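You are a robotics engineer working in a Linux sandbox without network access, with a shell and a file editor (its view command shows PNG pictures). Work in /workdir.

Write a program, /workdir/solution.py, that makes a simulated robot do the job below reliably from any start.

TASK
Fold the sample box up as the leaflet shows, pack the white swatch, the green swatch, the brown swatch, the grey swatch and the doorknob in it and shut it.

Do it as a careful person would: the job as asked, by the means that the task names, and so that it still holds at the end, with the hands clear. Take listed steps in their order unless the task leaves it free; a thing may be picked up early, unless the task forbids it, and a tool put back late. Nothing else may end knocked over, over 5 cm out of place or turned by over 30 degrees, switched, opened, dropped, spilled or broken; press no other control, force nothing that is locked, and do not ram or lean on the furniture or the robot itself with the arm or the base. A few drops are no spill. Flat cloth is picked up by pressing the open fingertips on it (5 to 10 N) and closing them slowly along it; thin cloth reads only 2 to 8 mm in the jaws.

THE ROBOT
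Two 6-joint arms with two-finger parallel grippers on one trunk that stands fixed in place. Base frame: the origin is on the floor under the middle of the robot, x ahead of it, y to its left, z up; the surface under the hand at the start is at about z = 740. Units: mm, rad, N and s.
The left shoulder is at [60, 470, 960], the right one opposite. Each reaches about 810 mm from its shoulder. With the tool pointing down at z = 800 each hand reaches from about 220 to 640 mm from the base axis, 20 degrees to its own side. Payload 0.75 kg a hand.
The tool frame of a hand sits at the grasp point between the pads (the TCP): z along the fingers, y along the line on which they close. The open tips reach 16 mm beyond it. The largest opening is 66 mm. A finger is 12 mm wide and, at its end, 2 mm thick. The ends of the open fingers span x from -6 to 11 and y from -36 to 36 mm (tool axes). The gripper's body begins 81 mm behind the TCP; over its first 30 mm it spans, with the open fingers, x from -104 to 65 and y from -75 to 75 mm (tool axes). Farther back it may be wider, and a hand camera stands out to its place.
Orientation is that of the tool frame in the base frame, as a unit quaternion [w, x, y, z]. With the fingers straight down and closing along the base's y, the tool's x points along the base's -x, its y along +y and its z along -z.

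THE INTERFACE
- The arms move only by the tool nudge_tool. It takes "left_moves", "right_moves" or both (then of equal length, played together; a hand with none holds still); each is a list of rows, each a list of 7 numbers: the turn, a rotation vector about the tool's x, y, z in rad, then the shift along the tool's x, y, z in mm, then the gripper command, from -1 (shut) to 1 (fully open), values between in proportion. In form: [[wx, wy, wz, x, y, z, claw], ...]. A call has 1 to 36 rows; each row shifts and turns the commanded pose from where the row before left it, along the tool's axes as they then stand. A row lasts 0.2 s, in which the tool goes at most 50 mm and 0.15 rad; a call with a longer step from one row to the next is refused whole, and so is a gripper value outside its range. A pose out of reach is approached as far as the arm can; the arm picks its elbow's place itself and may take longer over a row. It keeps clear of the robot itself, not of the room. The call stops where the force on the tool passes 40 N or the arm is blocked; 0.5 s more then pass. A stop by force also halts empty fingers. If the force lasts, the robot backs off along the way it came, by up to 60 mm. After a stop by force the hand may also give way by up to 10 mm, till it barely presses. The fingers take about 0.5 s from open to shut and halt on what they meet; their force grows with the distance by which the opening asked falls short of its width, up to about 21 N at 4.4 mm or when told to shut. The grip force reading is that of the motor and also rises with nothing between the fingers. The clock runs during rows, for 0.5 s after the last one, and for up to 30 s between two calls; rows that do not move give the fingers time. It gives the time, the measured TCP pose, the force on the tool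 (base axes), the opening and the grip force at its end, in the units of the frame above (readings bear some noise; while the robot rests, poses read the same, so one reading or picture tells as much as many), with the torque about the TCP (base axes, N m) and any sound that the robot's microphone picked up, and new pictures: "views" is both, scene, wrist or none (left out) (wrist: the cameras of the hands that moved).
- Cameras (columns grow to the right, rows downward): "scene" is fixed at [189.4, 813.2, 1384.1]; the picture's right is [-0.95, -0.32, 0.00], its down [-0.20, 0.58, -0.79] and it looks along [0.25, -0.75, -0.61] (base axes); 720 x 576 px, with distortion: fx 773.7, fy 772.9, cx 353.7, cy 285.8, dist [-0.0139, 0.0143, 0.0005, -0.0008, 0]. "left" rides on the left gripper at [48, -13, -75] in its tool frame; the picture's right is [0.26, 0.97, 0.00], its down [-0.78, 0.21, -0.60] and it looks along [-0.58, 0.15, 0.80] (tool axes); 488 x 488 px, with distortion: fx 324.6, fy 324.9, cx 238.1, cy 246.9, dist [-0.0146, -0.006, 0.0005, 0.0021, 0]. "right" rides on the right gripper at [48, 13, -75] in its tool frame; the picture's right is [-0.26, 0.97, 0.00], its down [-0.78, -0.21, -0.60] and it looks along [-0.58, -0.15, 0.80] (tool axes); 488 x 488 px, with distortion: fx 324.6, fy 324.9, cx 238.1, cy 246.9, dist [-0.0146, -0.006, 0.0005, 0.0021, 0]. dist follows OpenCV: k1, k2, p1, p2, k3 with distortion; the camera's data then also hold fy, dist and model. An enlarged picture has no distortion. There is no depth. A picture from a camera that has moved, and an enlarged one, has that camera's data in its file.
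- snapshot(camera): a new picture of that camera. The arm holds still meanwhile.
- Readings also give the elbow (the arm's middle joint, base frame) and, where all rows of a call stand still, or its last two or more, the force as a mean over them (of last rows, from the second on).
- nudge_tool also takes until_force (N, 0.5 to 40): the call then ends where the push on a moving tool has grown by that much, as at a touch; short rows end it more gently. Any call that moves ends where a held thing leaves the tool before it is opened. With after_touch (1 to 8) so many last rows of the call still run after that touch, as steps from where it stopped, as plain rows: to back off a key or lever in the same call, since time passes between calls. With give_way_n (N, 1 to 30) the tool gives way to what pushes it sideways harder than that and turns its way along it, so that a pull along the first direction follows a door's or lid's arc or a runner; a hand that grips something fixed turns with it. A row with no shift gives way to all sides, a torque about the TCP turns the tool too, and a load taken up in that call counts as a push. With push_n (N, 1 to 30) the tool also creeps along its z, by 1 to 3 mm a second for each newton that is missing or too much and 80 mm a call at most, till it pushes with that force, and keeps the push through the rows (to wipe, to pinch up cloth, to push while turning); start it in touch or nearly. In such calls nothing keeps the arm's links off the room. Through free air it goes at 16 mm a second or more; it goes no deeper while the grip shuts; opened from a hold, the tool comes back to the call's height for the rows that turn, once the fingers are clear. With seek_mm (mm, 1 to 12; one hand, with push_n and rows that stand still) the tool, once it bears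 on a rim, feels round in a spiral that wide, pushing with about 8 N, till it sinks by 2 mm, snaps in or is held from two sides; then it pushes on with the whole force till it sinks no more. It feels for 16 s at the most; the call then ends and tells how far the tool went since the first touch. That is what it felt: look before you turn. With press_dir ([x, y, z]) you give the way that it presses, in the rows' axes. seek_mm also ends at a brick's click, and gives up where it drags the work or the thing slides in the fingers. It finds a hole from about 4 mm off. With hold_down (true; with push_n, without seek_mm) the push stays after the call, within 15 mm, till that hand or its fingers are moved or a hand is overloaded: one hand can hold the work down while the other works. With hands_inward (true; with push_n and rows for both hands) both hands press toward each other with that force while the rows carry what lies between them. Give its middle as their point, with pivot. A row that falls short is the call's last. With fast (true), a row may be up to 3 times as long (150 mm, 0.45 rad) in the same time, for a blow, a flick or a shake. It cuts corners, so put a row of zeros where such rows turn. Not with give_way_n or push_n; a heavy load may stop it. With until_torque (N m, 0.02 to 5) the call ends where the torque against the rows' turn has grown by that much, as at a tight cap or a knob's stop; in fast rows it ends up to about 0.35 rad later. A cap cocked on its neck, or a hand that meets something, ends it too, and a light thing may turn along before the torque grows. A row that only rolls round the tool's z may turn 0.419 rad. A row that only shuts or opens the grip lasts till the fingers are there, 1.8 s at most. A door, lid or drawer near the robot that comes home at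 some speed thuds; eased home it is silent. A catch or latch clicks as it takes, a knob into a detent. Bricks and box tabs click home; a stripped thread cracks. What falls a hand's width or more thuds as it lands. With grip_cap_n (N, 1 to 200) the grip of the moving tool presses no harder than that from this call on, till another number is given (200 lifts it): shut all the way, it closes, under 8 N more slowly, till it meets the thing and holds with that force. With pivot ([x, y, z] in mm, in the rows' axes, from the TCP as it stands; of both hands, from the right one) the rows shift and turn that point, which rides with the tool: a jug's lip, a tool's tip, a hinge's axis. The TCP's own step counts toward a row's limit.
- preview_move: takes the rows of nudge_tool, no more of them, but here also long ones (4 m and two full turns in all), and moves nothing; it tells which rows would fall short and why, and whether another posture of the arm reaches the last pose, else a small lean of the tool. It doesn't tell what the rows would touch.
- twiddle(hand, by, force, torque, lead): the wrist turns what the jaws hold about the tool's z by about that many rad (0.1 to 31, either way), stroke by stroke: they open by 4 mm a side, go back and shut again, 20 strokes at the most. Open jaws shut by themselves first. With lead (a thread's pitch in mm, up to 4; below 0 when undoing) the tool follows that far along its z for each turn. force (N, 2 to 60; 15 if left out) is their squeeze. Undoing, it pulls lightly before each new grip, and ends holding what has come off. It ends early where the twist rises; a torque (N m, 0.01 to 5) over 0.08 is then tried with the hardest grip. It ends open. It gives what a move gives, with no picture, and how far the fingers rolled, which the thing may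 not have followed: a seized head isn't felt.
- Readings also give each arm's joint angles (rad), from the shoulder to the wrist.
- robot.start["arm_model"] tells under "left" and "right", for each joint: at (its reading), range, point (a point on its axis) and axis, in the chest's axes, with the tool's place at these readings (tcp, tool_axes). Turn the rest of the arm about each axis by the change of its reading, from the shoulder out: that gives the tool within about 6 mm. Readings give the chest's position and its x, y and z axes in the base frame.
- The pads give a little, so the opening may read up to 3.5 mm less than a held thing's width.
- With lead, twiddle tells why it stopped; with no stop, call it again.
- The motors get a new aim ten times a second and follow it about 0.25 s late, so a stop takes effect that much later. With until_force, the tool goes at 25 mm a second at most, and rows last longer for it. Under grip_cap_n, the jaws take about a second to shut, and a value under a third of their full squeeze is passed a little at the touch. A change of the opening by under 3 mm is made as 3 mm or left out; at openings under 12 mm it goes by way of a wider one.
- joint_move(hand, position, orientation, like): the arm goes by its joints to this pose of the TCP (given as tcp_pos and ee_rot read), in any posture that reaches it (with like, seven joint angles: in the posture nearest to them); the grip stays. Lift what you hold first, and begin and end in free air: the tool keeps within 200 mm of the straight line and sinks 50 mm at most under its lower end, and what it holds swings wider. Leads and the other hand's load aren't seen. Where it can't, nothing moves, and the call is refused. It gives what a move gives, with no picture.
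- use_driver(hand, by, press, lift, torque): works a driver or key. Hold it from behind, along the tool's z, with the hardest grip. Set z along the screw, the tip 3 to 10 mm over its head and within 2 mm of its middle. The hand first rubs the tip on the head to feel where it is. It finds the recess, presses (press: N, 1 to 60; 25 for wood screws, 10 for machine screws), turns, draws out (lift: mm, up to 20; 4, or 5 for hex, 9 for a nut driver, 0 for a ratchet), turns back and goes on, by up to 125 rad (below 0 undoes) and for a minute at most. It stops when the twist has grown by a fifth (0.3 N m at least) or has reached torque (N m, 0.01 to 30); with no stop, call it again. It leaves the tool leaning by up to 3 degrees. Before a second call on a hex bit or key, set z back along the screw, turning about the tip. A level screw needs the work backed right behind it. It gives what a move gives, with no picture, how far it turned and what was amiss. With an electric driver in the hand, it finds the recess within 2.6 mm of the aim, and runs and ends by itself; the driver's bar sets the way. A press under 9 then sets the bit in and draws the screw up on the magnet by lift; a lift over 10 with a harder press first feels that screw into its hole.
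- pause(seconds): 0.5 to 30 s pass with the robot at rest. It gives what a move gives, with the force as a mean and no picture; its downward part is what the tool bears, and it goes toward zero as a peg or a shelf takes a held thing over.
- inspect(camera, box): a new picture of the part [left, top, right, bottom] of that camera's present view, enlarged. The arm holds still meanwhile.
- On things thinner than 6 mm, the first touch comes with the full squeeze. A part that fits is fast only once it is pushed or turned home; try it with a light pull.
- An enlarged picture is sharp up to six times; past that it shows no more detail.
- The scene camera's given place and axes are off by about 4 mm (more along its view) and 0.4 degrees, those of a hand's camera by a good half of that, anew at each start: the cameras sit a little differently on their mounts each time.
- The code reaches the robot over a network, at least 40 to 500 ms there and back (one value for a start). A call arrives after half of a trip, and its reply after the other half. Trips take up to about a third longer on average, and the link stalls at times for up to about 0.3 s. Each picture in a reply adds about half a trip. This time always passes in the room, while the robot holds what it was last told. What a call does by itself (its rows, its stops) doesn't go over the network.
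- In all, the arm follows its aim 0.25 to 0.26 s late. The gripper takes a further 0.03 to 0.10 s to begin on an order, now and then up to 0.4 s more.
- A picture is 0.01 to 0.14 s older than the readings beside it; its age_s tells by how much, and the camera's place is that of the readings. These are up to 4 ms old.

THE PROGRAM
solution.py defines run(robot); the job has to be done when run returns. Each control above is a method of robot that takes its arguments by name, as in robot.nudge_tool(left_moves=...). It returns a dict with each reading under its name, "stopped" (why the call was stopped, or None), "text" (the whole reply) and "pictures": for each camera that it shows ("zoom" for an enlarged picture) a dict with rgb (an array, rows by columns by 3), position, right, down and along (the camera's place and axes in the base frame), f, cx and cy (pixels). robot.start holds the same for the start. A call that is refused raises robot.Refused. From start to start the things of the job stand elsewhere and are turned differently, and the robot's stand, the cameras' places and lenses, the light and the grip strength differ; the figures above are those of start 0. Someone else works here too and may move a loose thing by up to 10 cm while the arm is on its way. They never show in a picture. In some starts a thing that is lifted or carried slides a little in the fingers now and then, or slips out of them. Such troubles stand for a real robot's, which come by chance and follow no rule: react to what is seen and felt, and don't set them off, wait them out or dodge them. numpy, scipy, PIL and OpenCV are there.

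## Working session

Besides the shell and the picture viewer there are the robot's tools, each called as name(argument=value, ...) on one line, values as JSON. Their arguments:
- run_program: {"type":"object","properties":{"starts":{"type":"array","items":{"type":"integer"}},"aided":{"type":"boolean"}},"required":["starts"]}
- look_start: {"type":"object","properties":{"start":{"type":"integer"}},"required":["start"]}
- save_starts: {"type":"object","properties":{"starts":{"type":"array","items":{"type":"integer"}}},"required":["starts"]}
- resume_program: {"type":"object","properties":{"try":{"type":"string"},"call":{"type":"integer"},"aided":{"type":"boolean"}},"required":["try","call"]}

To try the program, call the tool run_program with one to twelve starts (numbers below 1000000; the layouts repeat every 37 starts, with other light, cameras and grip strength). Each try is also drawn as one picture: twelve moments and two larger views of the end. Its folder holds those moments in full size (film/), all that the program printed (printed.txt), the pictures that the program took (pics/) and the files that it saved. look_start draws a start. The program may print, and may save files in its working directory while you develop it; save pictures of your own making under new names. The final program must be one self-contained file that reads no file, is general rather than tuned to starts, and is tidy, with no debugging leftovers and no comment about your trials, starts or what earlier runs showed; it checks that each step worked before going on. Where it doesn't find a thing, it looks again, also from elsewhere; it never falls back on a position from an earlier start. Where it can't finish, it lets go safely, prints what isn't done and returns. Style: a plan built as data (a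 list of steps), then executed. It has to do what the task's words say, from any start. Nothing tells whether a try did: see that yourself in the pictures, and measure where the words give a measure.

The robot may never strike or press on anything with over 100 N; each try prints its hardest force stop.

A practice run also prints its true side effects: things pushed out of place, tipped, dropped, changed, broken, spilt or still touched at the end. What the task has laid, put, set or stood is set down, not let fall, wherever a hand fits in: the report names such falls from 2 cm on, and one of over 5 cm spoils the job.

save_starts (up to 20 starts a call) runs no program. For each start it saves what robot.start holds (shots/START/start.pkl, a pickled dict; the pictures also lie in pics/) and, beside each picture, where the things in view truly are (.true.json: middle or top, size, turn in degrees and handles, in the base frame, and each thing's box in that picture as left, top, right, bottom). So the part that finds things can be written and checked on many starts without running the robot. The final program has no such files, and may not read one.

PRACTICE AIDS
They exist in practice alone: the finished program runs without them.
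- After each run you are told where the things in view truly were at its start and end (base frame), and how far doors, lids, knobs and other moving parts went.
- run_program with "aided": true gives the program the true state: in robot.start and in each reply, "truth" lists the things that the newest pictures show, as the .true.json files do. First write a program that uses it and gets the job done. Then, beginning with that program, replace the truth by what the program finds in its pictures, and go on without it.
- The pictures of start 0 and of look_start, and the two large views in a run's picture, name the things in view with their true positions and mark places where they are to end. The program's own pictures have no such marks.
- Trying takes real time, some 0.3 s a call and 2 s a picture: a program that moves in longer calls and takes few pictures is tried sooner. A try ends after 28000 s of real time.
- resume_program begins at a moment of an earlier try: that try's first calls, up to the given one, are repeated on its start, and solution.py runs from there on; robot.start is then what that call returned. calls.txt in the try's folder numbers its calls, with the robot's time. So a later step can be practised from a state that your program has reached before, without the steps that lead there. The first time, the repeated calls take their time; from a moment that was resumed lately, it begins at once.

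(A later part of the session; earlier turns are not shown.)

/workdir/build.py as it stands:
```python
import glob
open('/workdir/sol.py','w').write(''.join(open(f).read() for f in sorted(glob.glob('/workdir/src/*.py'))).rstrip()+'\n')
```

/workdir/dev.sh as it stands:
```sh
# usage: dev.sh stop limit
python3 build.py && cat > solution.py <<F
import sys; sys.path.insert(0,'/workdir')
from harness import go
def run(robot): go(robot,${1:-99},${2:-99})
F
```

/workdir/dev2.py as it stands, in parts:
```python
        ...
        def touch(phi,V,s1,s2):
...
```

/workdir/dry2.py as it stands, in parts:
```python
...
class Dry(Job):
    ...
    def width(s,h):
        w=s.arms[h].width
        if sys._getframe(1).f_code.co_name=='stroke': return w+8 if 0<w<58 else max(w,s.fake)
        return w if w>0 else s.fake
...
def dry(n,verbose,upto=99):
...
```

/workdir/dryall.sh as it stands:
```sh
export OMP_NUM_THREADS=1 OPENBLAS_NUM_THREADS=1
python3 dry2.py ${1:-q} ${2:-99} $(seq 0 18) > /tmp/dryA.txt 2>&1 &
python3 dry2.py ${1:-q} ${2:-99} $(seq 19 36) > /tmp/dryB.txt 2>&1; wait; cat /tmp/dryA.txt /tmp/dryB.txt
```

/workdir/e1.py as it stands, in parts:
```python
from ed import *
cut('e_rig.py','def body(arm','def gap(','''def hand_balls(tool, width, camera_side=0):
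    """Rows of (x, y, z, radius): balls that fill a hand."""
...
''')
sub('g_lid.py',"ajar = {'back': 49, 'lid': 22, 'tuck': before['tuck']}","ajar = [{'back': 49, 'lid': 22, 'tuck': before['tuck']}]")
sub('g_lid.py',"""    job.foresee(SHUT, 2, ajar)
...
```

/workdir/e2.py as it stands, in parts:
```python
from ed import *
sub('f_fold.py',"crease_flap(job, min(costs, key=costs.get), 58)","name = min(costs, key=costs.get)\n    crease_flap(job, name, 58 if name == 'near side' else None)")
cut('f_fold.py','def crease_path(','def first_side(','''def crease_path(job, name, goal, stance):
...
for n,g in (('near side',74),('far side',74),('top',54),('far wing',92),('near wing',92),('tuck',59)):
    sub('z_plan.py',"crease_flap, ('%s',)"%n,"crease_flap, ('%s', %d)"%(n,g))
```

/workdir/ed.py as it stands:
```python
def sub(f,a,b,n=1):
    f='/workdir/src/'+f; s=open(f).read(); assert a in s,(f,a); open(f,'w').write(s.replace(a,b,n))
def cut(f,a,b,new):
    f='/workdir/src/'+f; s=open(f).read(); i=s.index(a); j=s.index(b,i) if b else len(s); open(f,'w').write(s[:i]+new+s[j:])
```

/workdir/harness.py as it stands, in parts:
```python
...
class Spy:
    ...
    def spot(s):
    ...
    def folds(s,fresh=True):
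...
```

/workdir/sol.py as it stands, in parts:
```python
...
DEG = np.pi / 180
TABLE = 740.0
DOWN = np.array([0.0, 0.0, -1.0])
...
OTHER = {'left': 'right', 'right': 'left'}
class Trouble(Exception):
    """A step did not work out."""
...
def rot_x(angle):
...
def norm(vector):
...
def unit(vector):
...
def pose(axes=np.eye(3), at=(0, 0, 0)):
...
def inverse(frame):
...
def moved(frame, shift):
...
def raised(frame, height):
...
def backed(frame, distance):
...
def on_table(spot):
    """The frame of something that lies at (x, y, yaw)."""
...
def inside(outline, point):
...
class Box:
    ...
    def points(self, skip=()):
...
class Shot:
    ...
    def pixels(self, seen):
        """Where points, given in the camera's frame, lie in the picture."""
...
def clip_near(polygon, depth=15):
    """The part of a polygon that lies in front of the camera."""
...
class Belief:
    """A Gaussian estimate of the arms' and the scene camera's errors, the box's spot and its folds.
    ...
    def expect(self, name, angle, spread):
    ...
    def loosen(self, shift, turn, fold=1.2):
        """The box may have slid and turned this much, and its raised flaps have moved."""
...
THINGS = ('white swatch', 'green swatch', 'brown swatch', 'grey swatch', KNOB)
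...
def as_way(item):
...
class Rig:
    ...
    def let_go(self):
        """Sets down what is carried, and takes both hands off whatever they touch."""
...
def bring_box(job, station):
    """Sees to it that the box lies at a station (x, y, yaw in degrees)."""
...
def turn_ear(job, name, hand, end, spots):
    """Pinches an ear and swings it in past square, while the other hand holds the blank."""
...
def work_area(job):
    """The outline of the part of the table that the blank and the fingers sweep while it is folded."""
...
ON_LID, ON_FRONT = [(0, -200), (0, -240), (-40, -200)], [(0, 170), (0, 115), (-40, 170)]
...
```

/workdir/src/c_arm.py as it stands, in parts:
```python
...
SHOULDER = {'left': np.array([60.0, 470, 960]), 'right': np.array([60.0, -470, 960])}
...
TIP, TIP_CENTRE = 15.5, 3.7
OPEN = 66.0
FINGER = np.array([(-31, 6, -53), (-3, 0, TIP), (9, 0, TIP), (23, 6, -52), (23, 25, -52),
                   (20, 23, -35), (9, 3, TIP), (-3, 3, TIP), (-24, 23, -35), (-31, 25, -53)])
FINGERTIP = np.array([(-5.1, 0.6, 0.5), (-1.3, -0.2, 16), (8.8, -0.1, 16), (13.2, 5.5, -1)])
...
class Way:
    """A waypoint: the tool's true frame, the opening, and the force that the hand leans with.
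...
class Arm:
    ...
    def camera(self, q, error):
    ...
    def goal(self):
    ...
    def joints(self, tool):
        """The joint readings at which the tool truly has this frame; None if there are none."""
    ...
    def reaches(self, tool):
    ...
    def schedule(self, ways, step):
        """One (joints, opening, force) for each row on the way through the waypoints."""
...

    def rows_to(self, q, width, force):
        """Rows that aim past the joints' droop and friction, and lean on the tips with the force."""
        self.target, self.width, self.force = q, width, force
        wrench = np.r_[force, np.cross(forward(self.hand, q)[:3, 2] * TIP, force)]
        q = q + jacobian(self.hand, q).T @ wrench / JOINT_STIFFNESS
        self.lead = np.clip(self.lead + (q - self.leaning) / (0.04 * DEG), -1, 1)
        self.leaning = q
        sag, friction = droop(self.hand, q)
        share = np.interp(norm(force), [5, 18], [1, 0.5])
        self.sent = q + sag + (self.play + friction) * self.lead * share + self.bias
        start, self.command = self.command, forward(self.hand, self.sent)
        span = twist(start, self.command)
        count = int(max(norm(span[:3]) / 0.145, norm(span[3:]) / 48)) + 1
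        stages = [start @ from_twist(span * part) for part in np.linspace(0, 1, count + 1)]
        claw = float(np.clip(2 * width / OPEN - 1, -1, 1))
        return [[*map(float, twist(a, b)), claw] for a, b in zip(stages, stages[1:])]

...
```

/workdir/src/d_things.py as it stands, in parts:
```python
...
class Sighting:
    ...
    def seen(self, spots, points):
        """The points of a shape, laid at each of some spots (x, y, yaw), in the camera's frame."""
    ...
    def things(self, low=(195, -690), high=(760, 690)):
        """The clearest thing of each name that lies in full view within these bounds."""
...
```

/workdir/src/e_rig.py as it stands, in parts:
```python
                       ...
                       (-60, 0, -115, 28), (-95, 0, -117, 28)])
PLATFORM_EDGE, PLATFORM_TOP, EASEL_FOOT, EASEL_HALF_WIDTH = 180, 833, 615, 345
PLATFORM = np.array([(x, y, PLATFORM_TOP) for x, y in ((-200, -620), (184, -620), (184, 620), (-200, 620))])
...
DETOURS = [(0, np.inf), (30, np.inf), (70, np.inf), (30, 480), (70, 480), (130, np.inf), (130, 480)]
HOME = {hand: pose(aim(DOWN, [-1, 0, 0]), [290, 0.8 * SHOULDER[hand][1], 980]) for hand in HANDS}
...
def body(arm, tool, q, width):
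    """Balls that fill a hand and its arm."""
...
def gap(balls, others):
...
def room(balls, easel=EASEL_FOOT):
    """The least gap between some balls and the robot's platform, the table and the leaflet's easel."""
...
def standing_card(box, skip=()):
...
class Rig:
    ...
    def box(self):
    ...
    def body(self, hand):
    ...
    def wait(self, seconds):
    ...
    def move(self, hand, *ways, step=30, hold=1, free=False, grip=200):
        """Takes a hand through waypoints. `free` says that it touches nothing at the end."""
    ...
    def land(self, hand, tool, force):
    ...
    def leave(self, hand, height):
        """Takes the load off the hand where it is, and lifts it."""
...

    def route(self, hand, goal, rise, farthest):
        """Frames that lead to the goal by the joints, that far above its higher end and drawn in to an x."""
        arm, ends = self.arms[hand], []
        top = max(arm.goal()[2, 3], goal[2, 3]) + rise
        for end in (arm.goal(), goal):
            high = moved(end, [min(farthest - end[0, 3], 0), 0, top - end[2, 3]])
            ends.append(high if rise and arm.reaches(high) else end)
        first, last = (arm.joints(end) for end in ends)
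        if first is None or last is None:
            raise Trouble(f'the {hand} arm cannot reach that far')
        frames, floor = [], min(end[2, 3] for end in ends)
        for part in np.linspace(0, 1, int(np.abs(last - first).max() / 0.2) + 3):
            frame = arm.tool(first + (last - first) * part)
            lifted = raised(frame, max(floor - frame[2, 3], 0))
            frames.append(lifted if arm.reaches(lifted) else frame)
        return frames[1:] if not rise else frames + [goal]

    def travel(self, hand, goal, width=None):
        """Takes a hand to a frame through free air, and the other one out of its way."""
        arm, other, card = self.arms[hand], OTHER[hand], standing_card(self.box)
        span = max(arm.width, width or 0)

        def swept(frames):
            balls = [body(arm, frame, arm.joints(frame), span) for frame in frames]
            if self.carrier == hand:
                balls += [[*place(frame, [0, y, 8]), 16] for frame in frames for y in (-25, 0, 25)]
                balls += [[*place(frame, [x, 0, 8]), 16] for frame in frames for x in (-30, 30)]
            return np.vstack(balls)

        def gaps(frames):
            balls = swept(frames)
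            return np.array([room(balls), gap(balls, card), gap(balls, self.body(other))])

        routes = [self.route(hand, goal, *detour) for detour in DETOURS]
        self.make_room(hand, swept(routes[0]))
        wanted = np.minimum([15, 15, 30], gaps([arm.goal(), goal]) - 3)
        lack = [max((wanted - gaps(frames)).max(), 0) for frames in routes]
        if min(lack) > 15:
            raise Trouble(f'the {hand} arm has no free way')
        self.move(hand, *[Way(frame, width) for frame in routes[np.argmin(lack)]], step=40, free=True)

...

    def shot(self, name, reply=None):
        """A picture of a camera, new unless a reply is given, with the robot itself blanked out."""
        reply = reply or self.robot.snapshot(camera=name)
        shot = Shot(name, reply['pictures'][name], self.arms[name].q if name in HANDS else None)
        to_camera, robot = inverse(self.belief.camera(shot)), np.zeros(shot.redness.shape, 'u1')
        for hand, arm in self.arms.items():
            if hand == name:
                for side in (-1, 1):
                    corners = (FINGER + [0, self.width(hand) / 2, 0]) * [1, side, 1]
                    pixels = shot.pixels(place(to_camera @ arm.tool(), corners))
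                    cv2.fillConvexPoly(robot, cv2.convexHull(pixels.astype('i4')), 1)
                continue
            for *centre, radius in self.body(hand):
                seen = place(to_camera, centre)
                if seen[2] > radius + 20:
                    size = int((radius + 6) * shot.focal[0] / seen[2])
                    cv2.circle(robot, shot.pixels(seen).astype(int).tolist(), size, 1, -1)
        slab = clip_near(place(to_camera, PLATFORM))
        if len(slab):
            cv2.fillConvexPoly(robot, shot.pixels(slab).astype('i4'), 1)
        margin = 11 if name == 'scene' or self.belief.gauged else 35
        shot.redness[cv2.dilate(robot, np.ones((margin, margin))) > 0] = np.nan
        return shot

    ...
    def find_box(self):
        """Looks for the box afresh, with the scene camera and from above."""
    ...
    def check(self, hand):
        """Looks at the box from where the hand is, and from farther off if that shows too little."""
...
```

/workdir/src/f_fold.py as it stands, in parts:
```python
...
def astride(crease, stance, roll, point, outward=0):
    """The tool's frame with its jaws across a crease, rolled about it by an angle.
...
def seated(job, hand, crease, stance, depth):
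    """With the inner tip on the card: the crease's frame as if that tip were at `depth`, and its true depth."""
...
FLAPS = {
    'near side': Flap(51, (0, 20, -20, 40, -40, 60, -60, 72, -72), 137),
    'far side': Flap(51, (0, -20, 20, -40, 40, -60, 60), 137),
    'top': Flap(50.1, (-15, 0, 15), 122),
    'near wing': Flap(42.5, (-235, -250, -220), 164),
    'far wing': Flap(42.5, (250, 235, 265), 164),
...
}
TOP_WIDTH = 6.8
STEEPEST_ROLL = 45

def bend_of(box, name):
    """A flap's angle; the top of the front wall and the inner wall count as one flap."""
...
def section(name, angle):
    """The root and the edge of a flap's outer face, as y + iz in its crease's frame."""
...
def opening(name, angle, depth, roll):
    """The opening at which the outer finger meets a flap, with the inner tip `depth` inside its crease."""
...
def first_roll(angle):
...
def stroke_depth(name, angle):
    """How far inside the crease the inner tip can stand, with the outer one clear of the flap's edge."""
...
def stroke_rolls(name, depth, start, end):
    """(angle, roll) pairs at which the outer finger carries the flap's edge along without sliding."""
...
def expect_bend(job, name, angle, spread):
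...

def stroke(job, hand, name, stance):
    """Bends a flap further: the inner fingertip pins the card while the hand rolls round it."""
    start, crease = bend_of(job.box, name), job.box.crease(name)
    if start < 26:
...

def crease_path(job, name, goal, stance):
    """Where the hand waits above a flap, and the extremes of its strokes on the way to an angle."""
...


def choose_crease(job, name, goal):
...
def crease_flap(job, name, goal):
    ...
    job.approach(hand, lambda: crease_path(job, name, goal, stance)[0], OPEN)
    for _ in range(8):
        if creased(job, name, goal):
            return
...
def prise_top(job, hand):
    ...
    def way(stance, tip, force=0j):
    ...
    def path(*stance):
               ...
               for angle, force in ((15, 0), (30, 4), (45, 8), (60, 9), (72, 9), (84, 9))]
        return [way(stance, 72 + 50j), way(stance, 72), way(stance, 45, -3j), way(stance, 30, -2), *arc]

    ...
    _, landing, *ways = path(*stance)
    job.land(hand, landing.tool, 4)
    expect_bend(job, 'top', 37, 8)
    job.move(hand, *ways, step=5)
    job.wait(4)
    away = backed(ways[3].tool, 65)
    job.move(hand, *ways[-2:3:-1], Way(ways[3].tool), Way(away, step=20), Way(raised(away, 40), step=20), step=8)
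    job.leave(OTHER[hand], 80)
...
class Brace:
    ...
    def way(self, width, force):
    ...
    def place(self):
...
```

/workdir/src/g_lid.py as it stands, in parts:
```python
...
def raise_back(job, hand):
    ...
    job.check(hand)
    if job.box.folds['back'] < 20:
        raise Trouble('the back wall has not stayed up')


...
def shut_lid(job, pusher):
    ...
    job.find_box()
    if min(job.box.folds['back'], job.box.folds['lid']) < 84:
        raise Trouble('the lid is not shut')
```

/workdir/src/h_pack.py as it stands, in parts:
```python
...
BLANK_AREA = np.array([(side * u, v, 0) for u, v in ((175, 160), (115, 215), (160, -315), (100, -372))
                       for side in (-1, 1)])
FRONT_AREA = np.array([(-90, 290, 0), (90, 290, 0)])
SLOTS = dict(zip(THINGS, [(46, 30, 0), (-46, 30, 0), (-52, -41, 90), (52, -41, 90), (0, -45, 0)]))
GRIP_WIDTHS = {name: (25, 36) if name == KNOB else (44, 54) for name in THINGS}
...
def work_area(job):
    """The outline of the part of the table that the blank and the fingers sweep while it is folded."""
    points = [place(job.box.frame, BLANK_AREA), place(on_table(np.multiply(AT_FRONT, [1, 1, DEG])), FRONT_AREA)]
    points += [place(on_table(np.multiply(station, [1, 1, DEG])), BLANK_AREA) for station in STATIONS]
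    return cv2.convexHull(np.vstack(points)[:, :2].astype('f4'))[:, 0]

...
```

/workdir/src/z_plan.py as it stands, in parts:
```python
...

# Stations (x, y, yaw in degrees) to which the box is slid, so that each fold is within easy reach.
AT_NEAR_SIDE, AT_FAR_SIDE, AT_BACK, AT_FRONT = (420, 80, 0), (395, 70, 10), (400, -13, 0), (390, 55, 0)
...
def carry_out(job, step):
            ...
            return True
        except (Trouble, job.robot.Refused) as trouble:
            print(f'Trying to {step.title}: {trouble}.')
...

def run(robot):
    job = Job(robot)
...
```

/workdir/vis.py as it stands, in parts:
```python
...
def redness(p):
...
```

```bash
cd /workdir; cat > p1.py <<'E'
from ed import *
# travel
cut('e_rig.py','    def route(self','    def shot(self','''    def route(self, hand, goal, rise, farthest):
        """Frames that lead to the goal by the joints, that far above its higher end and drawn in to an x."""
        arm, ends = self.arms[hand], []
        top = max(arm.goal()[2, 3], goal[2, 3]) + rise
        for end in (arm.goal(), goal):
            high = moved(end, [min(farthest - end[0, 3], 0), 0, top - end[2, 3]])
            ends.append(high if rise and arm.reaches(high) else end)
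        first, last = (arm.joints(end) for end in ends)
        if first is None or last is None:
            return None
        frames, floor = [], min(end[2, 3] for end in ends)
        for part in np.linspace(0, 1, int(np.abs(last - first).max() / 0.2) + 3):
            frame = arm.tool(first + (last - first) * part)
            lifted = raised(frame, max(floor - frame[2, 3], 0))
            frames.append(lifted if arm.reaches(lifted) else frame)
        frames = frames + [goal] if rise else frames[1:]
        return frames if arm.follows([Way(frame) for frame in frames]) else None

    def routes(self, hand, goal):
        routes = list(filter(None, (self.route(hand, goal, *detour) for detour in DETOURS)))
        if not routes:
            raise Trouble(f'the {hand} arm cannot reach that far')
        return routes

    def swept(self, hand, frames, width):
        """Balls that fill the room which an arm and its load pass through."""
        arm = self.arms[hand]
        balls = [body(arm, frame, arm.joints(frame), max(arm.width, width or 0)) for frame in frames]
        if self.carrier == hand:
            balls += [np.c_[place(frame, LOAD), [16] * len(LOAD)] for frame in frames]
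        return np.vstack(balls)

    def steer(self, hand, routes, width=None):
        """Takes a hand along the freest of some routes."""
        card, other = standing_card(self.box), self.body(OTHER[hand])

        def gaps(frames):
            balls = self.swept(hand, frames, width)
            return np.array([room(balls), gap(balls, card), gap(balls, other)])

        wanted = np.minimum([15, 15, 30], gaps([self.arms[hand].goal(), routes[0][-1]]) - 3)
        lack = [max((wanted - gaps(frames)).max(), 0) for frames in routes]
        if min(lack) > 15:
            raise Trouble(f'the {hand} arm has no free way')
        self.move(hand, *[Way(frame, width) for frame in routes[np.argmin(lack)]], step=40, free=True)

    def travel(self, hand, goal, width=None):
        """Takes a hand to a frame through free air, and the other one out of its way."""
        routes = self.routes(hand, goal)
        self.make_room(hand, self.swept(hand, routes[0], width))
        self.steer(hand, routes, width)

    def parked(self, hand):
        return norm(self.arms[hand].goal()[:3, 3] - HOME[hand][:3, 3]) < 30

    def park(self, hand):
        if not self.parked(hand):
            self.travel(hand, HOME[hand])

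    def make_room(self, hand, balls):
        other = OTHER[hand]
        if other not in self.engaged and not self.parked(other) and gap(balls, self.body(other)) < 45:
            with suppress(Trouble):
                self.steer(other, self.routes(other, HOME[other]))

''')
sub('e_rig.py','PLATFORM_EDGE, PLATFORM_TOP, EASEL','''LOAD = np.array([(0, 0, 8), (0, 25, 8), (0, -25, 8), (30, 0, 8), (-30, 0, 8)])
TABLE_TOP = np.array([(x, y, TABLE) for x, y in ((150, -800), (900, -800), (900, 800), (150, 800))])
PLATFORM_EDGE, PLATFORM_TOP, EASEL''')
sub('e_rig.py','''with the robot itself blanked out."""''','''with all but the table top and its load blanked out."""''')
sub('e_rig.py','''        to_camera, robot = inverse(self.belief.camera(shot)), np.zeros(shot.redness.shape, 'u1')
        for hand, arm''','''        to_camera, blank = inverse(self.belief.camera(shot)), np.ones(shot.redness.shape, 'u1')
        for slab, value in ((TABLE_TOP, 0), (PLATFORM, 1)):
            slab = clip_near(place(to_camera, slab))
            if len(slab):
                cv2.fillConvexPoly(blank, shot.pixels(slab).astype('i4'), value)
        for hand, arm''')
sub('e_rig.py','cv2.fillConvexPoly(robot, cv2.convexHull','cv2.fillConvexPoly(blank, cv2.convexHull')
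sub('e_rig.py','cv2.circle(robot,','cv2.circle(blank,')
sub('e_rig.py','''        slab = clip_near(place(to_camera, PLATFORM))
        if len(slab):
            cv2.fillConvexPoly(robot, shot.pixels(slab).astype('i4'), 1)
''','')
sub('e_rig.py','cv2.dilate(robot,','cv2.dilate(blank,')
sub('c_arm.py','''(23, 25, -52),
                   (20, 23, -35), (9, 3, TIP), (-3, 3, TIP), (-24, 23, -35), (-31, 25, -53)])''','''(25, 28, -62),
                   (20, 23, -35), (9, 3, TIP), (-3, 3, TIP), (-24, 23, -35), (-31, 28, -62)])''')
sub('c_arm.py','''    def rows_to(self''','''    def follows(self, ways):
        with suppress(Trouble):
            return bool(self.schedule(ways, 40))
        return False

    def rows_to(self''')
# strokes
cut('f_fold.py','def stroke(job','def crease_path','''def stroke_for(name, start):
    """The stroke that suits a flap which stands at an angle."""
    if start < 5:
        return Stroke(41, 7, 12, 3, 3) if name == 'top' else Stroke(25, 10, 14, 6, 3)
    if start < 26:
        return Stroke(41 if name == 'top' else start + 49, 7, 8, 3, 3)
    if start < 50:
        return Stroke(120, 12, 4, 4, 1)
    return Stroke(FLAPS[name].last_stroke, 200, 0, 0, 5)


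def rock(job, hand, crease):
    """Rocks the open jaws from their outer tip onto the inner one; returns the roll at which both would touch."""
    def tip_heights():
        ends = place(inverse(crease) @ job.arms[hand].tool(), [(TIP_CENTRE, y, TIP) for y in (-OPEN / 2, OPEN / 2)])
        return ends[np.argsort(ends[:, 1]), 2]

    tool, outer = job.arms[hand].tool(), tip_heights()[1]
    middle = pose(crease[:3, :3], place(tool, [TIP_CENTRE, 0, TIP]))
    job.move(hand, Way(middle @ pose(rot_x(4 * DEG)) @ inverse(middle) @ tool, force=DOWN * 22, rows=3), hold=2)
    return (outer - tip_heights()[0]) / OPEN / DEG


def set_astride(job, hand, name, stance, depth):
    """Stands the open jaws astride a flap; returns its crease's frame as felt, and the inner tip's true depth."""
    start, crease = bend_of(job.box, name), job.box.crease(name)
    flat = start < 5
    landing = raised(astride(crease, stance, -4.6 if flat else first_roll(start), 1j - depth, -OPEN / 2), 2.3 * flat)
    job.move(hand, raised(landing, section(name, start)[1].imag + 14))
    job.land(hand, landing, 22)
    tilt = np.clip(rock(job, hand, crease) + 0.4 - first_roll(0), -2.5, 2.5) if flat else 0
    crease, true_depth = seated(job, hand, crease, stance, depth)
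    return crease @ pose(rot_x(tilt * DEG), [0, -depth, 1]) @ pose(at=[0, depth, -1]), true_depth


def stroke(job, hand, name, stance):
    """Bends a flap further: the inner fingertip pins the card while the hand rolls round it."""
    start = bend_of(job.box, name)
    end, grip, squeeze, inward, dwell = stroke_for(name, start)
    springs_to = max(0.59 * end - (13 if name == 'top' else 0.5 if dwell > 3 else 5.5), start)
    depth = stroke_depth(name, start)
    crease, true_depth = set_astride(job, hand, name, stance, depth)

    def at(roll, width):
        return astride(crease, stance, roll, 1j - depth, -width / 2)

    away = max(unit((crease[:3, 3] - SHOULDER[hand]) * [1, 1, 0]) @ crease[:3, 1], 0)
    ways = []
    for angle, roll in stroke_rolls(name, true_depth, start, end):
        width = opening(name, angle, true_depth, roll)
        if start < 50:
            force = DOWN * (24 + 5 * away - 4 * (end > 100)) - crease[:3, 1] * (inward + (9 if end > 100 else 5) * away)
        else:
            force = DOWN * np.interp(angle, [90, 150], [17, 22])
        slow = start < 5 and angle < 14
        ways.append(Way(at(roll, width), width - squeeze, force, rows=4 if slow else 2 if 26 <= start < 50 else 1))
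    job.move(hand, replace(ways[0], force=DOWN * 20, rows=2), step=3, hold=3, grip=grip)
    if name == 'top' and start < 26 and job.width(hand) < opening(name, start, 1, first_roll(start)):
        raise Trouble('the fingertip is too near the crease')
    expect_bend(job, name, springs_to, 3 + 0.12 * (springs_to - start))
    job.move(hand, *ways[1:], step=7, hold=2, grip=grip)
    slipped, stalled = start < 26 and job.width(hand) < ways[-1].width + 1, start >= 26 and job.width(hand) > width + 8
    if slipped or stalled:
        expect_bend(job, name, start + 10 * stalled, 4 + 4 * stalled)
    job.wait(dwell)
    width = min(job.width(hand) + 25, OPEN)
    tip = inverse(crease) @ job.arms[hand].tool() @ inverse(ways[-1].tool) @ crease
    crease = crease @ pose(at=[0, place(tip, [stance[0], -depth, 1])[1] + depth, 0])
    job.move(hand, Way(at(roll, width), width, DOWN * 10), Way(at(3, OPEN), OPEN, DOWN * 10), step=8)
    job.leave(hand, section(name, springs_to)[1].imag + 14)
    aside = moved(job.arms[hand].goal(), crease[:3, :3] @ [0, -35, 10])
    if springs_to > 55 and job.arms[hand].reaches(aside):
        job.move(hand, aside)
    job.belief.loosen(2, 1)
    if stalled:
        job.find_box()
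    else:
        job.check(hand)


''')
sub('f_fold.py',"TOP_WIDTH = 6.8\n","Stroke = namedtuple('Stroke', 'end grip squeeze inward dwell')\nTOP_WIDTH = 6.8\n")
sub('f_fold.py',"    for _ in range(8):\n        if creased","    for _ in range(9):\n        if creased")
sub('f_fold.py',"[way(stance, 72 + 50j), way(stance, 72), way(stance, 45, -3j), way(stance, 30, -2), *arc]","[way(stance, 66 + 50j), way(stance, 66), way(stance, 45 + 1j, 2j), way(stance, 30 + 2j, 2j), *arc]")
sub('f_fold.py',"""    job.land(hand, landing.tool, 4)
""","""    job.land(hand, landing.tool, 4)
    lift = job.arms[hand].tool()[2, 3] - landing.tool[2, 3] + 1.5
    ways = [replace(way, tool=raised(way.tool, lift)) for way in [landing, *ways]]
""")
sub('f_fold.py',"""    away = backed(ways[3].tool, 65)
    job.move(hand, *ways[-2:3:-1], Way(ways[3].tool),""","""    away = backed(ways[4].tool, 65)
    job.move(hand, *ways[-2:4:-1], Way(ways[4].tool),""")
sub('f_fold.py',"""    ways = [replace(way, tool=raised(way.tool, lift)) for way in [landing, *ways]]
""","""    ways = [replace(each, tool=raised(each.tool, lift)) for each in [landing, *ways]]
""")
sub('z_plan.py',"except (Trouble, job.robot.Refused) as trouble:","except (Trouble, ValueError, job.robot.Refused) as trouble:")
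E
python3 p1.py && python3 build.py && sed -i "s/if sys._getframe(1).f_code.co_name=='stroke': return w+8 if 0<w<58 else max(w,s.fake)/if sys._getframe(1).f_code.co_name=='stroke': return (w+4 if w<35 else w+12) if 0<w<58 else max(w,s.fake)/" dry2.py; python3 dry2.py v 99 3 | cut -c1-200
cat > c7.py <<'E'
from dry2 import *
for st in ((395,70,10),(385,80,10),(378,90,10),(378,70,10),(385,90,0),(385,100,15),(375,110,10),(378,90,20),(385,110,20)):
    out=[]
    for n in range(8):
        j=Dry(n,False); j.cur=None; j.belief.mean[Belief.SPOT]=np.array(st)*[1,1,DEG]+np.random.RandomState(n).randn(3)*[4,4,.02]
        c=choose_crease(j,'far side',74); out.append('%s%d,%d c%.0f'%(c.hand[0],*c.option[:2],c.cost))
    print(st,' | '.join(out))
E
python3 c7.py
```

```text
3 see that the green swatch is 26s cpu0.3 {} l (180, 0, 0, 0) -> [555. 340. 135.]
3 see that the brown swatch is 28s cpu0.4 {} l (180, -20, 0, 0) -> [285. 385.  45.]
3 raise the first side wall 74s cpu0.3 {'room': 14} r(-60, 0, 1) c11; r(60, 18, 1) c16; r(-60, 0, 1) c10
3 raise the near side wall 54s cpu0.3 {'room': 9} l(0, 'near side', 40, 0, 1) c12; l(72, 0, -1) c4
3 raise the far side wall 112s cpu0.2 {} l(0, 'near side', 0, 0, 1) c0; l(-60, 0, -1) c3
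3 turn in the far front ear 34s cpu0.1 {} l(1, 0) c0; r(0, 10, -40, 0) c1
3 turn in the near front ear 34s cpu0.1 {'room': 19} l(1, 0) c1; r(0, 10, -40, 0) c1
3 turn in the far back ear 53s cpu0.2 {} l(0, 'near side', 0, 0, 1) c0; r(1, 0) c6; l(0, 10, -40, 0) c1
3 turn in the near back ear 36s cpu0.1 {} r(-1, 0) c0; l(0, 10, -20, 0) c1
3 prise up the inner wall 77s cpu0.4 {'arm': 18} l(-15, 0, 1) c1; l(-25, 0, 1) c0; r(1, 40, 20, 150) c18
3 crease the top of the front  54s cpu0.3 {'room': 16} l(0, 'near side', 0, 0, 1) c5; l(-15, 0, 1) c2
3 raise the front wall and loc 126s cpu0.4 {} l(-1,) c0; l(-1,) c0; r(6, 20, 30, -1) c12; r(6, -35, 0, 1) c1; r(3, 40, 20, -150) c6
3 fold in the far wing 117s cpu0.2 {} l(0, 'near side', 0, 0, 1) c0; r(250, 0, 1) c0
3 fold in the near wing 112s cpu0.2 {} l(0, 'near side', 0, 0, 1) c0; r(-250, 0, 1) c2
3 fold in the tuck flap 83s cpu0.2 {} r(15, 0, -1) c1
3 raise the back wall and the  58s cpu0.2 {'thing': -3} l(0, 'near side', 0, 0, 1) c0; l(1,) c0; r(1, 45) c6
3 pack the white swatch 26s cpu0.4 {} l (0, -10, 0, 0) -> [446.  17.   0.]
3 pack the green swatch 31s cpu0.3 {} l (0, 0, 0, 0) -> [354.  17.   0.]
3 pack the brown swatch 33s cpu0.3 {} l (0, -20, 0, 0) -> [348. -54. 270.]
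3 pack the grey swatch 34s cpu0.2 {} r (0, -10, 0, 0) -> [452. -54.  90.]
3 pack the doorknob 30s cpu0.2 {'thing': 17} r (60, 0, 0, 0) -> [400. -58.   0.]
3 shut the lid 82s cpu0.3 {'arm': 6} l(1,) c0; r(-1,) c0; l(-1,) c17
3 total 1313 s, cpu 5
(395, 70, 10) l-60,0 c3 | l-60,0 c5 | l-60,0 c4 | l-60,0 c4 | l-60,0 c3 | l-60,0 c3 | l-60,0 c2 | l-60,0 c4
(385, 80, 10) l-60,0 c2 | l-60,0 c3 | l-60,0 c2 | l-60,0 c2 | l-60,0 c2 | l-60,0 c2 | l-60,0 c2 | l-60,0 c2
(378, 90, 10) l-40,0 c1 | l-60,0 c2 | l-60,0 c2 | l-40,0 c1 | l-40,0 c1 | l-40,0 c1 | l-40,0 c1 | l-60,0 c2
(378, 70, 10) l-60,0 c2 | l-60,0 c3 | l-60,0 c2 | l-60,0 c2 | l-60,0 c2 | l-60,0 c2 | l-60,0 c2 | l-60,0 c2
(385, 90, 0) l-60,0 c4 | l-60,0 c5 | l-60,0 c4 | l-60,0 c4 | l-60,0 c4 | l-60,0 c3 | l-60,0 c3 | l-60,0 c5
(385, 100, 15) l-40,0 c1 | l-40,0 c1 | l-40,0 c1 | l-40,0 c1 | l-20,0 c1 | l-20,0 c1 | l-20,0 c0 | l-40,0 c1
(375, 110, 10) l-20,0 c1 | l-40,0 c1 | l-40,0 c1 | l-20,0 c1 | l-20,0 c0 | l-20,0 c0 | l-20,0 c0 | l-40,0 c1
(378, 90, 20) l-20,0 c0 | l-40,0 c1 | l-20,0 c0 | l-20,0 c0 | l-20,0 c0 | l-20,0 c0 | l-20,0 c0 | l-20,0 c1
(385, 110, 20) l-20,0 c0 | l-20,0 c0 | l-20,0 c0 | l-20,0 c0 | l-20,0 c0 | l-20,0 c0 | l0,0 c0 | l-20,0 c0
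```

```bash
cd /workdir; python3 - <<'E'
from ed import *
sub('z_plan.py','(395, 70, 10)','(388, 102, 15)')
E
python3 build.py; for n in 3 4 5; do python3 dry2.py v 12 $n | grep -E "far side|front ear" | cut -c1-200; done; bash dryall.sh q | grep -v total | cut -c1-200
```

```text
3 raise the far side wall 111s cpu0.2 {} l(0, 'near side', -20, 0, 1) c1; l(-20, 0, -1) c1
3 turn in the far front ear 35s cpu0.1 {} l(1, 0) c0; r(0, 10, -40, 0) c1
3 turn in the near front ear 34s cpu0.1 {'room': 8} l(1, 0) c12; r(0, 10, -40, 0) c1
4 raise the far side wall 111s cpu0.2 {} l(0, 'near side', -20, 0, 1) c1; l(-20, 0, -1) c1
4 turn in the far front ear 35s cpu0.1 {} l(1, 0) c0; r(0, 10, -40, 0) c1
4 turn in the near front ear 34s cpu0.1 {'room': 8} l(1, 0) c12; r(0, 10, -40, 0) c1
5 raise the near side wall 112s cpu0.2 {} l(0, 'far side', -72, -20, 1) c6; l(72, 0, -1) c5
5 turn in the far front ear 49s cpu0.2 {} l(0, 'near side', -20, 0, 1) c1; l(1, 0) c0; r(0, 10, -40, 0) c1
5 turn in the near front ear 34s cpu0.1 {'room': 8} l(1, 0) c12; r(0, 10, -40, 0) c1
3 raise the back wall and the  58s cpu0.2 {'thing': -3} 
6 pack the doorknob 27s cpu0.2 {'room': -26, 'thing': 7} r (20, -30, 0, 0) -> [400. -58. 330.]
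```

```bash
cd /workdir; cat > c7.py <<'E'
from dry2 import *
import dry2
for st in ((395,70,10),(395,110,15),(398,120,15),(392,110,10),(396,125,10),(400,110,20),(400,130,15)):
    out=[]
    for n in range(6):
        j=Dry(n,True); j.cur=None; j.notes=[]; j.fake=8; j.belief.mean[Belief.SPOT]=np.array(st)*[1,1,DEG]+np.random.RandomState(n).randn(3)*[3,3,.02]
        c=choose_crease(j,'far side',74); j.belief.expect('near side',77,1); j.belief.expect('far side',77,1); j.worst={}
        turn_ear(j,'near front ear','left',132,ON_LID); out.append('%s%d c%.0f r%.0f'%(c.hand[0],c.option[0],c.cost,j.worst['room']))
    print(st,' | '.join(out))
m0=Dry.move
def move(s,hand,*a,**k):
    w=s.worst.get('thing',99); r=s.worst.get('room',99); m0(s,hand,*a,**k)
    if s.worst['thing']<min(w,3) or s.worst['room']<min(r,-10): print('  ',sys._getframe(1).f_code.co_name,sys._getframe(2).f_code.co_name,sys._getframe(3).f_code.co_name,hand,s.arms[hand].tool()[:3,3],s.worst,{k[:5]:t.spot[:2].round() for k,t in s.things.items()})
Dry.move=move
dry(3,False); dry(6,False)
E
python3 c7.py | cut -c1-330
```

```text
(395, 70, 10) l-60 c3 r21 | l-60 c5 r22 | l-60 c4 r20 | l-60 c3 r23 | l-60 c3 r19 | l-60 c3 r16
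(395, 110, 15) l-40 c1 r16 | l-40 c1 r17 | l-40 c1 r15 | l-40 c1 r17 | l-40 c1 r14 | l-40 c1 r11
(398, 120, 15) l-40 c1 r18 | l-40 c1 r18 | l-40 c1 r17 | l-40 c1 r19 | l-20 c1 r16 | l-20 c1 r13
(392, 110, 10) l-40 c1 r19 | l-60 c2 r20 | l-60 c2 r18 | l-40 c1 r20 | l-40 c1 r17 | l-40 c1 r14
(396, 125, 10) l-40 c1 r21 | l-60 c2 r23 | l-40 c1 r21 | l-40 c1 r23 | l-40 c1 r20 | l-40 c1 r17
(400, 110, 20) l-20 c0 r15 | l-40 c1 r16 | l-40 c1 r13 | l-20 c1 r16 | l-20 c0 r13 | l-20 c0 r11
(400, 130, 15) l-20 c0 r19 | l-40 c1 r20 | l-40 c1 r18 | l-20 c1 r21 | l-20 c0 r18 | l-20 c0 r15
   pinch raise_back dry right [ 301.5 -261.6  773.7] {'room': np.float64(29.114595691407317), 'arm': np.float64(79.92354765924168), 'thing': np.float64(-2.908437025131718)} {'white': array([418., 396.]), 'grey ': array([ 475., -541.]), 'doork': array([ 312., -413.]), 'green': array([555., 340.]), 'brown': array([300., 400.])}
   pinch raise_back dry right [ 301.5 -261.6  773.7] {'room': np.float64(29.114595691407317), 'arm': np.float64(79.92354765924168), 'thing': np.float64(-2.9084370251317253)} {'white': array([418., 396.]), 'grey ': array([ 475., -541.]), 'doork': array([ 312., -413.]), 'green': array([555., 340.]), 'brown': array([300., 400.])}
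3 raise the back wall and the  58s cpu0.2 {'thing': -3} 
3 total 1314 s, cpu 6
   carry pack dry right [ 707.7 -269.6  761.3] {'room': np.float64(-26.34331374551391), 'arm': 99, 'thing': 99} {'white': array([446.,  17.]), 'green': array([354.,  17.]), 'brown': array([348., -54.]), 'grey ': array([452., -54.])}
6 pack the doorknob 27s cpu0.2 {'room': -26, 'thing': 7} r (20, -30, 0, 0) -> [400. -58. 330.]
6 total 1297 s, cpu 6
```

```bash
cd /workdir; python3 - <<'E'
from ed import *
sub('z_plan.py','(388, 102, 15)','(399, 125, 15)')
E
python3 build.py; cat > c7.py <<'E'
from dry2 import *
import dry2
LOW=[]
m0=Dry.move
def move(s,hand,*ways,step=30,**k):
    a=s.arms[hand]
    if s.cur is None:
      for q,w,f in a.schedule([as_way(w) for w in ways],step):
        B=body(a,a.tool(q),q,max(w,0)); B=B[B[:,2]-B[:,3]<TABLE+24]
        area=work_area(s) if not hasattr(s,'area') else s.area; s.area=area
        for b in B:
            h=b[2]-TABLE-22; r=np.sqrt(max(b[3]**2-max(h,0)**2,0)); out=r-inside(area,b[:2])
            if out>0: LOW.append((round(out),sys._getframe(1).f_code.co_name,sys._getframe(2).f_code.co_name,hand,b.round()))
    m0(s,hand,*ways,step=step,**k)
Dry.move=move
for n in (3,4,5,8):
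    LOW.clear(); dry(n,False); seen=set()
    for l in sorted(LOW,key=lambda l:-l[0]):
        if l[1:3] not in seen: seen.add(l[1:3]); print(n,*l)
E
python3 c7.py | cut -c1-200
```

```text
3 raise the back wall and the  58s cpu0.3 {'thing': -3} 
3 total 1339 s, cpu 7
3 33 pinch raise_back right [ 303. -411.  789.   28.]
4 total 1315 s, cpu 7
4 33 pinch raise_back right [ 303. -411.  789.   28.]
5 total 1305 s, cpu 7
5 33 pinch raise_back right [ 303. -411.  789.   28.]
8 total 1302 s, cpu 7
8 33 pinch raise_back right [ 303. -411.  789.   28.]
```

```bash
cd /workdir; cat > p1.py <<'E'
from ed import *
sub('h_pack.py',"FRONT_AREA = np.array([(-90, 290, 0), (90, 290, 0)])\n","")
cut('h_pack.py','''    points = [place(job.box.frame, BLANK_AREA)''','''    return cv2.convexHull''','''    points = [place(job.box.frame, BLANK_AREA)]
    for station, low_hands in STATIONS.items():
        points.append(place(on_table(np.multiply(station, [1, 1, DEG])), [*BLANK_AREA, *low_hands]))
''')
sub('h_pack.py','the blank and the fingers sweep','the blank and the hands sweep')
cut('z_plan.py','# Stations (x','def run(','''# Stations (x, y, yaw in degrees) to which the box is slid, so that each fold is within easy reach,
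# and the points beyond the blank, in the box's frame, where a hand comes close to the table there.
AT_NEAR_SIDE, AT_FAR_SIDE, AT_BACK, AT_FRONT = (420, 80, 0), (399, 125, 15), (400, -13, 0), (390, 55, 0)
AT_NEAR_WING, AT_FAR_WING = (437, 40, 0), (405, 40, 0)
STATIONS = {AT_NEAR_SIDE: [], AT_FAR_SIDE: [], AT_BACK: [(-100, -420, 0)], AT_FRONT: [(-90, 290, 0), (90, 290, 0)],
            AT_NEAR_WING: [], AT_FAR_WING: []}
ON_LID, ON_FRONT = [(0, -200), (0, -240), (-40, -200)], [(0, 170), (0, 115), (-40, 170)]
ATTEMPTS = 5

Step = namedtuple('Step', 'title action arguments station done needs', defaults=((), None, None, None))


def side_step(name, station, angle):
    return Step(f'raise the {name} wall', crease_flap, (name, angle), station, creased)


PLAN = [
    Step('find the blank and gauge the arms', gauge),
    *[Step(f'see that the {name} is out of the way', make_way, (name,)) for name in THINGS],
    Step('raise the first side wall', first_side),
    side_step('near side', AT_NEAR_SIDE, 74),
    side_step('far side', AT_FAR_SIDE, 74),
    Step('turn in the far front ear', turn_ear, ('far front ear', 'left', 132, ON_LID), AT_FAR_SIDE,
         needs=side_step('far side', AT_FAR_SIDE, 64)),
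    Step('turn in the near front ear', turn_ear, ('near front ear', 'left', 132, ON_LID), AT_FAR_SIDE,
         needs=side_step('near side', AT_NEAR_SIDE, 64)),
    Step('turn in the far back ear', turn_ear, ('far back ear', 'right', 155, ON_FRONT), AT_BACK),
    Step('turn in the near back ear', turn_ear, ('near back ear', 'right', 155, ON_FRONT), AT_BACK),
    Step('prise up the inner wall', prise_top, ('left',), AT_BACK),
    Step('crease the top of the front wall', crease_flap, ('top', 54), AT_FRONT, creased),
    Step('raise the front wall and lock it over the ears', lock_front, ('left',), AT_FRONT, front_locked),
    Step('fold in the far wing', crease_flap, ('far wing', 92), AT_FAR_WING, creased),
    Step('fold in the near wing', crease_flap, ('near wing', 92), AT_NEAR_WING, creased),
    Step('fold in the tuck flap', crease_flap, ('tuck', 59), AT_NEAR_WING, creased),
    Step('raise the back wall and the lid', raise_back, ('right',), AT_BACK, back_raised),
    *[Step(f'pack the {name}', pack, (name,), AT_BACK) for name in THINGS],
    Step('shut the lid', shut_lid, ('right',), AT_BACK, lid_shut),
]


def carry_out(job, step):
    """Does a step, and tells whether it worked; after trouble it lets go, looks again and repeats it."""
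    for attempt in range(ATTEMPTS):
        try:
            if attempt and job.belief.gauged:
                job.find_box()
            if step.done and step.done(job, *step.arguments):
                return True
            if attempt and step.needs and not carry_out(job, step.needs):
                return False
            if step.station:
                bring_box(job, step.station)
            step.action(job, *step.arguments)
            return True
        except (Trouble, ValueError, job.robot.Refused) as trouble:
            print(f'Trying to {step.title}: {trouble}.')
            with suppress(Trouble, job.robot.Refused):
                job.let_go()
    return False


''')
sub('g_lid.py','''    if job.box.folds['back'] < 20:
        raise Trouble('the back wall has not stayed up')
''','''    if not back_raised(job, hand):
        raise Trouble('the back wall has not stayed up')


def back_raised(job, _):
    return job.box.folds['back'] > 20
''')
sub('g_lid.py','''    if min(job.box.folds['back'], job.box.folds['lid']) < 84:
        raise Trouble('the lid is not shut')
''','''    if not lid_shut(job, pusher):
        raise Trouble('the lid is not shut')


def lid_shut(job, _):
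    return min(job.box.folds['back'], job.box.folds['lid']) > 84
''')
E
python3 p1.py; python3 build.py; bash dryall.sh q | grep -v total | cut -c1-200; cat fine.txt; echo "" > fine.txt; bash dev.sh 99 7
```

```text
6 pack the doorknob 27s cpu0.2 {'room': -26, 'thing': 7} r (20, -30, 0, 0) -> [400. -58. 330.]
```

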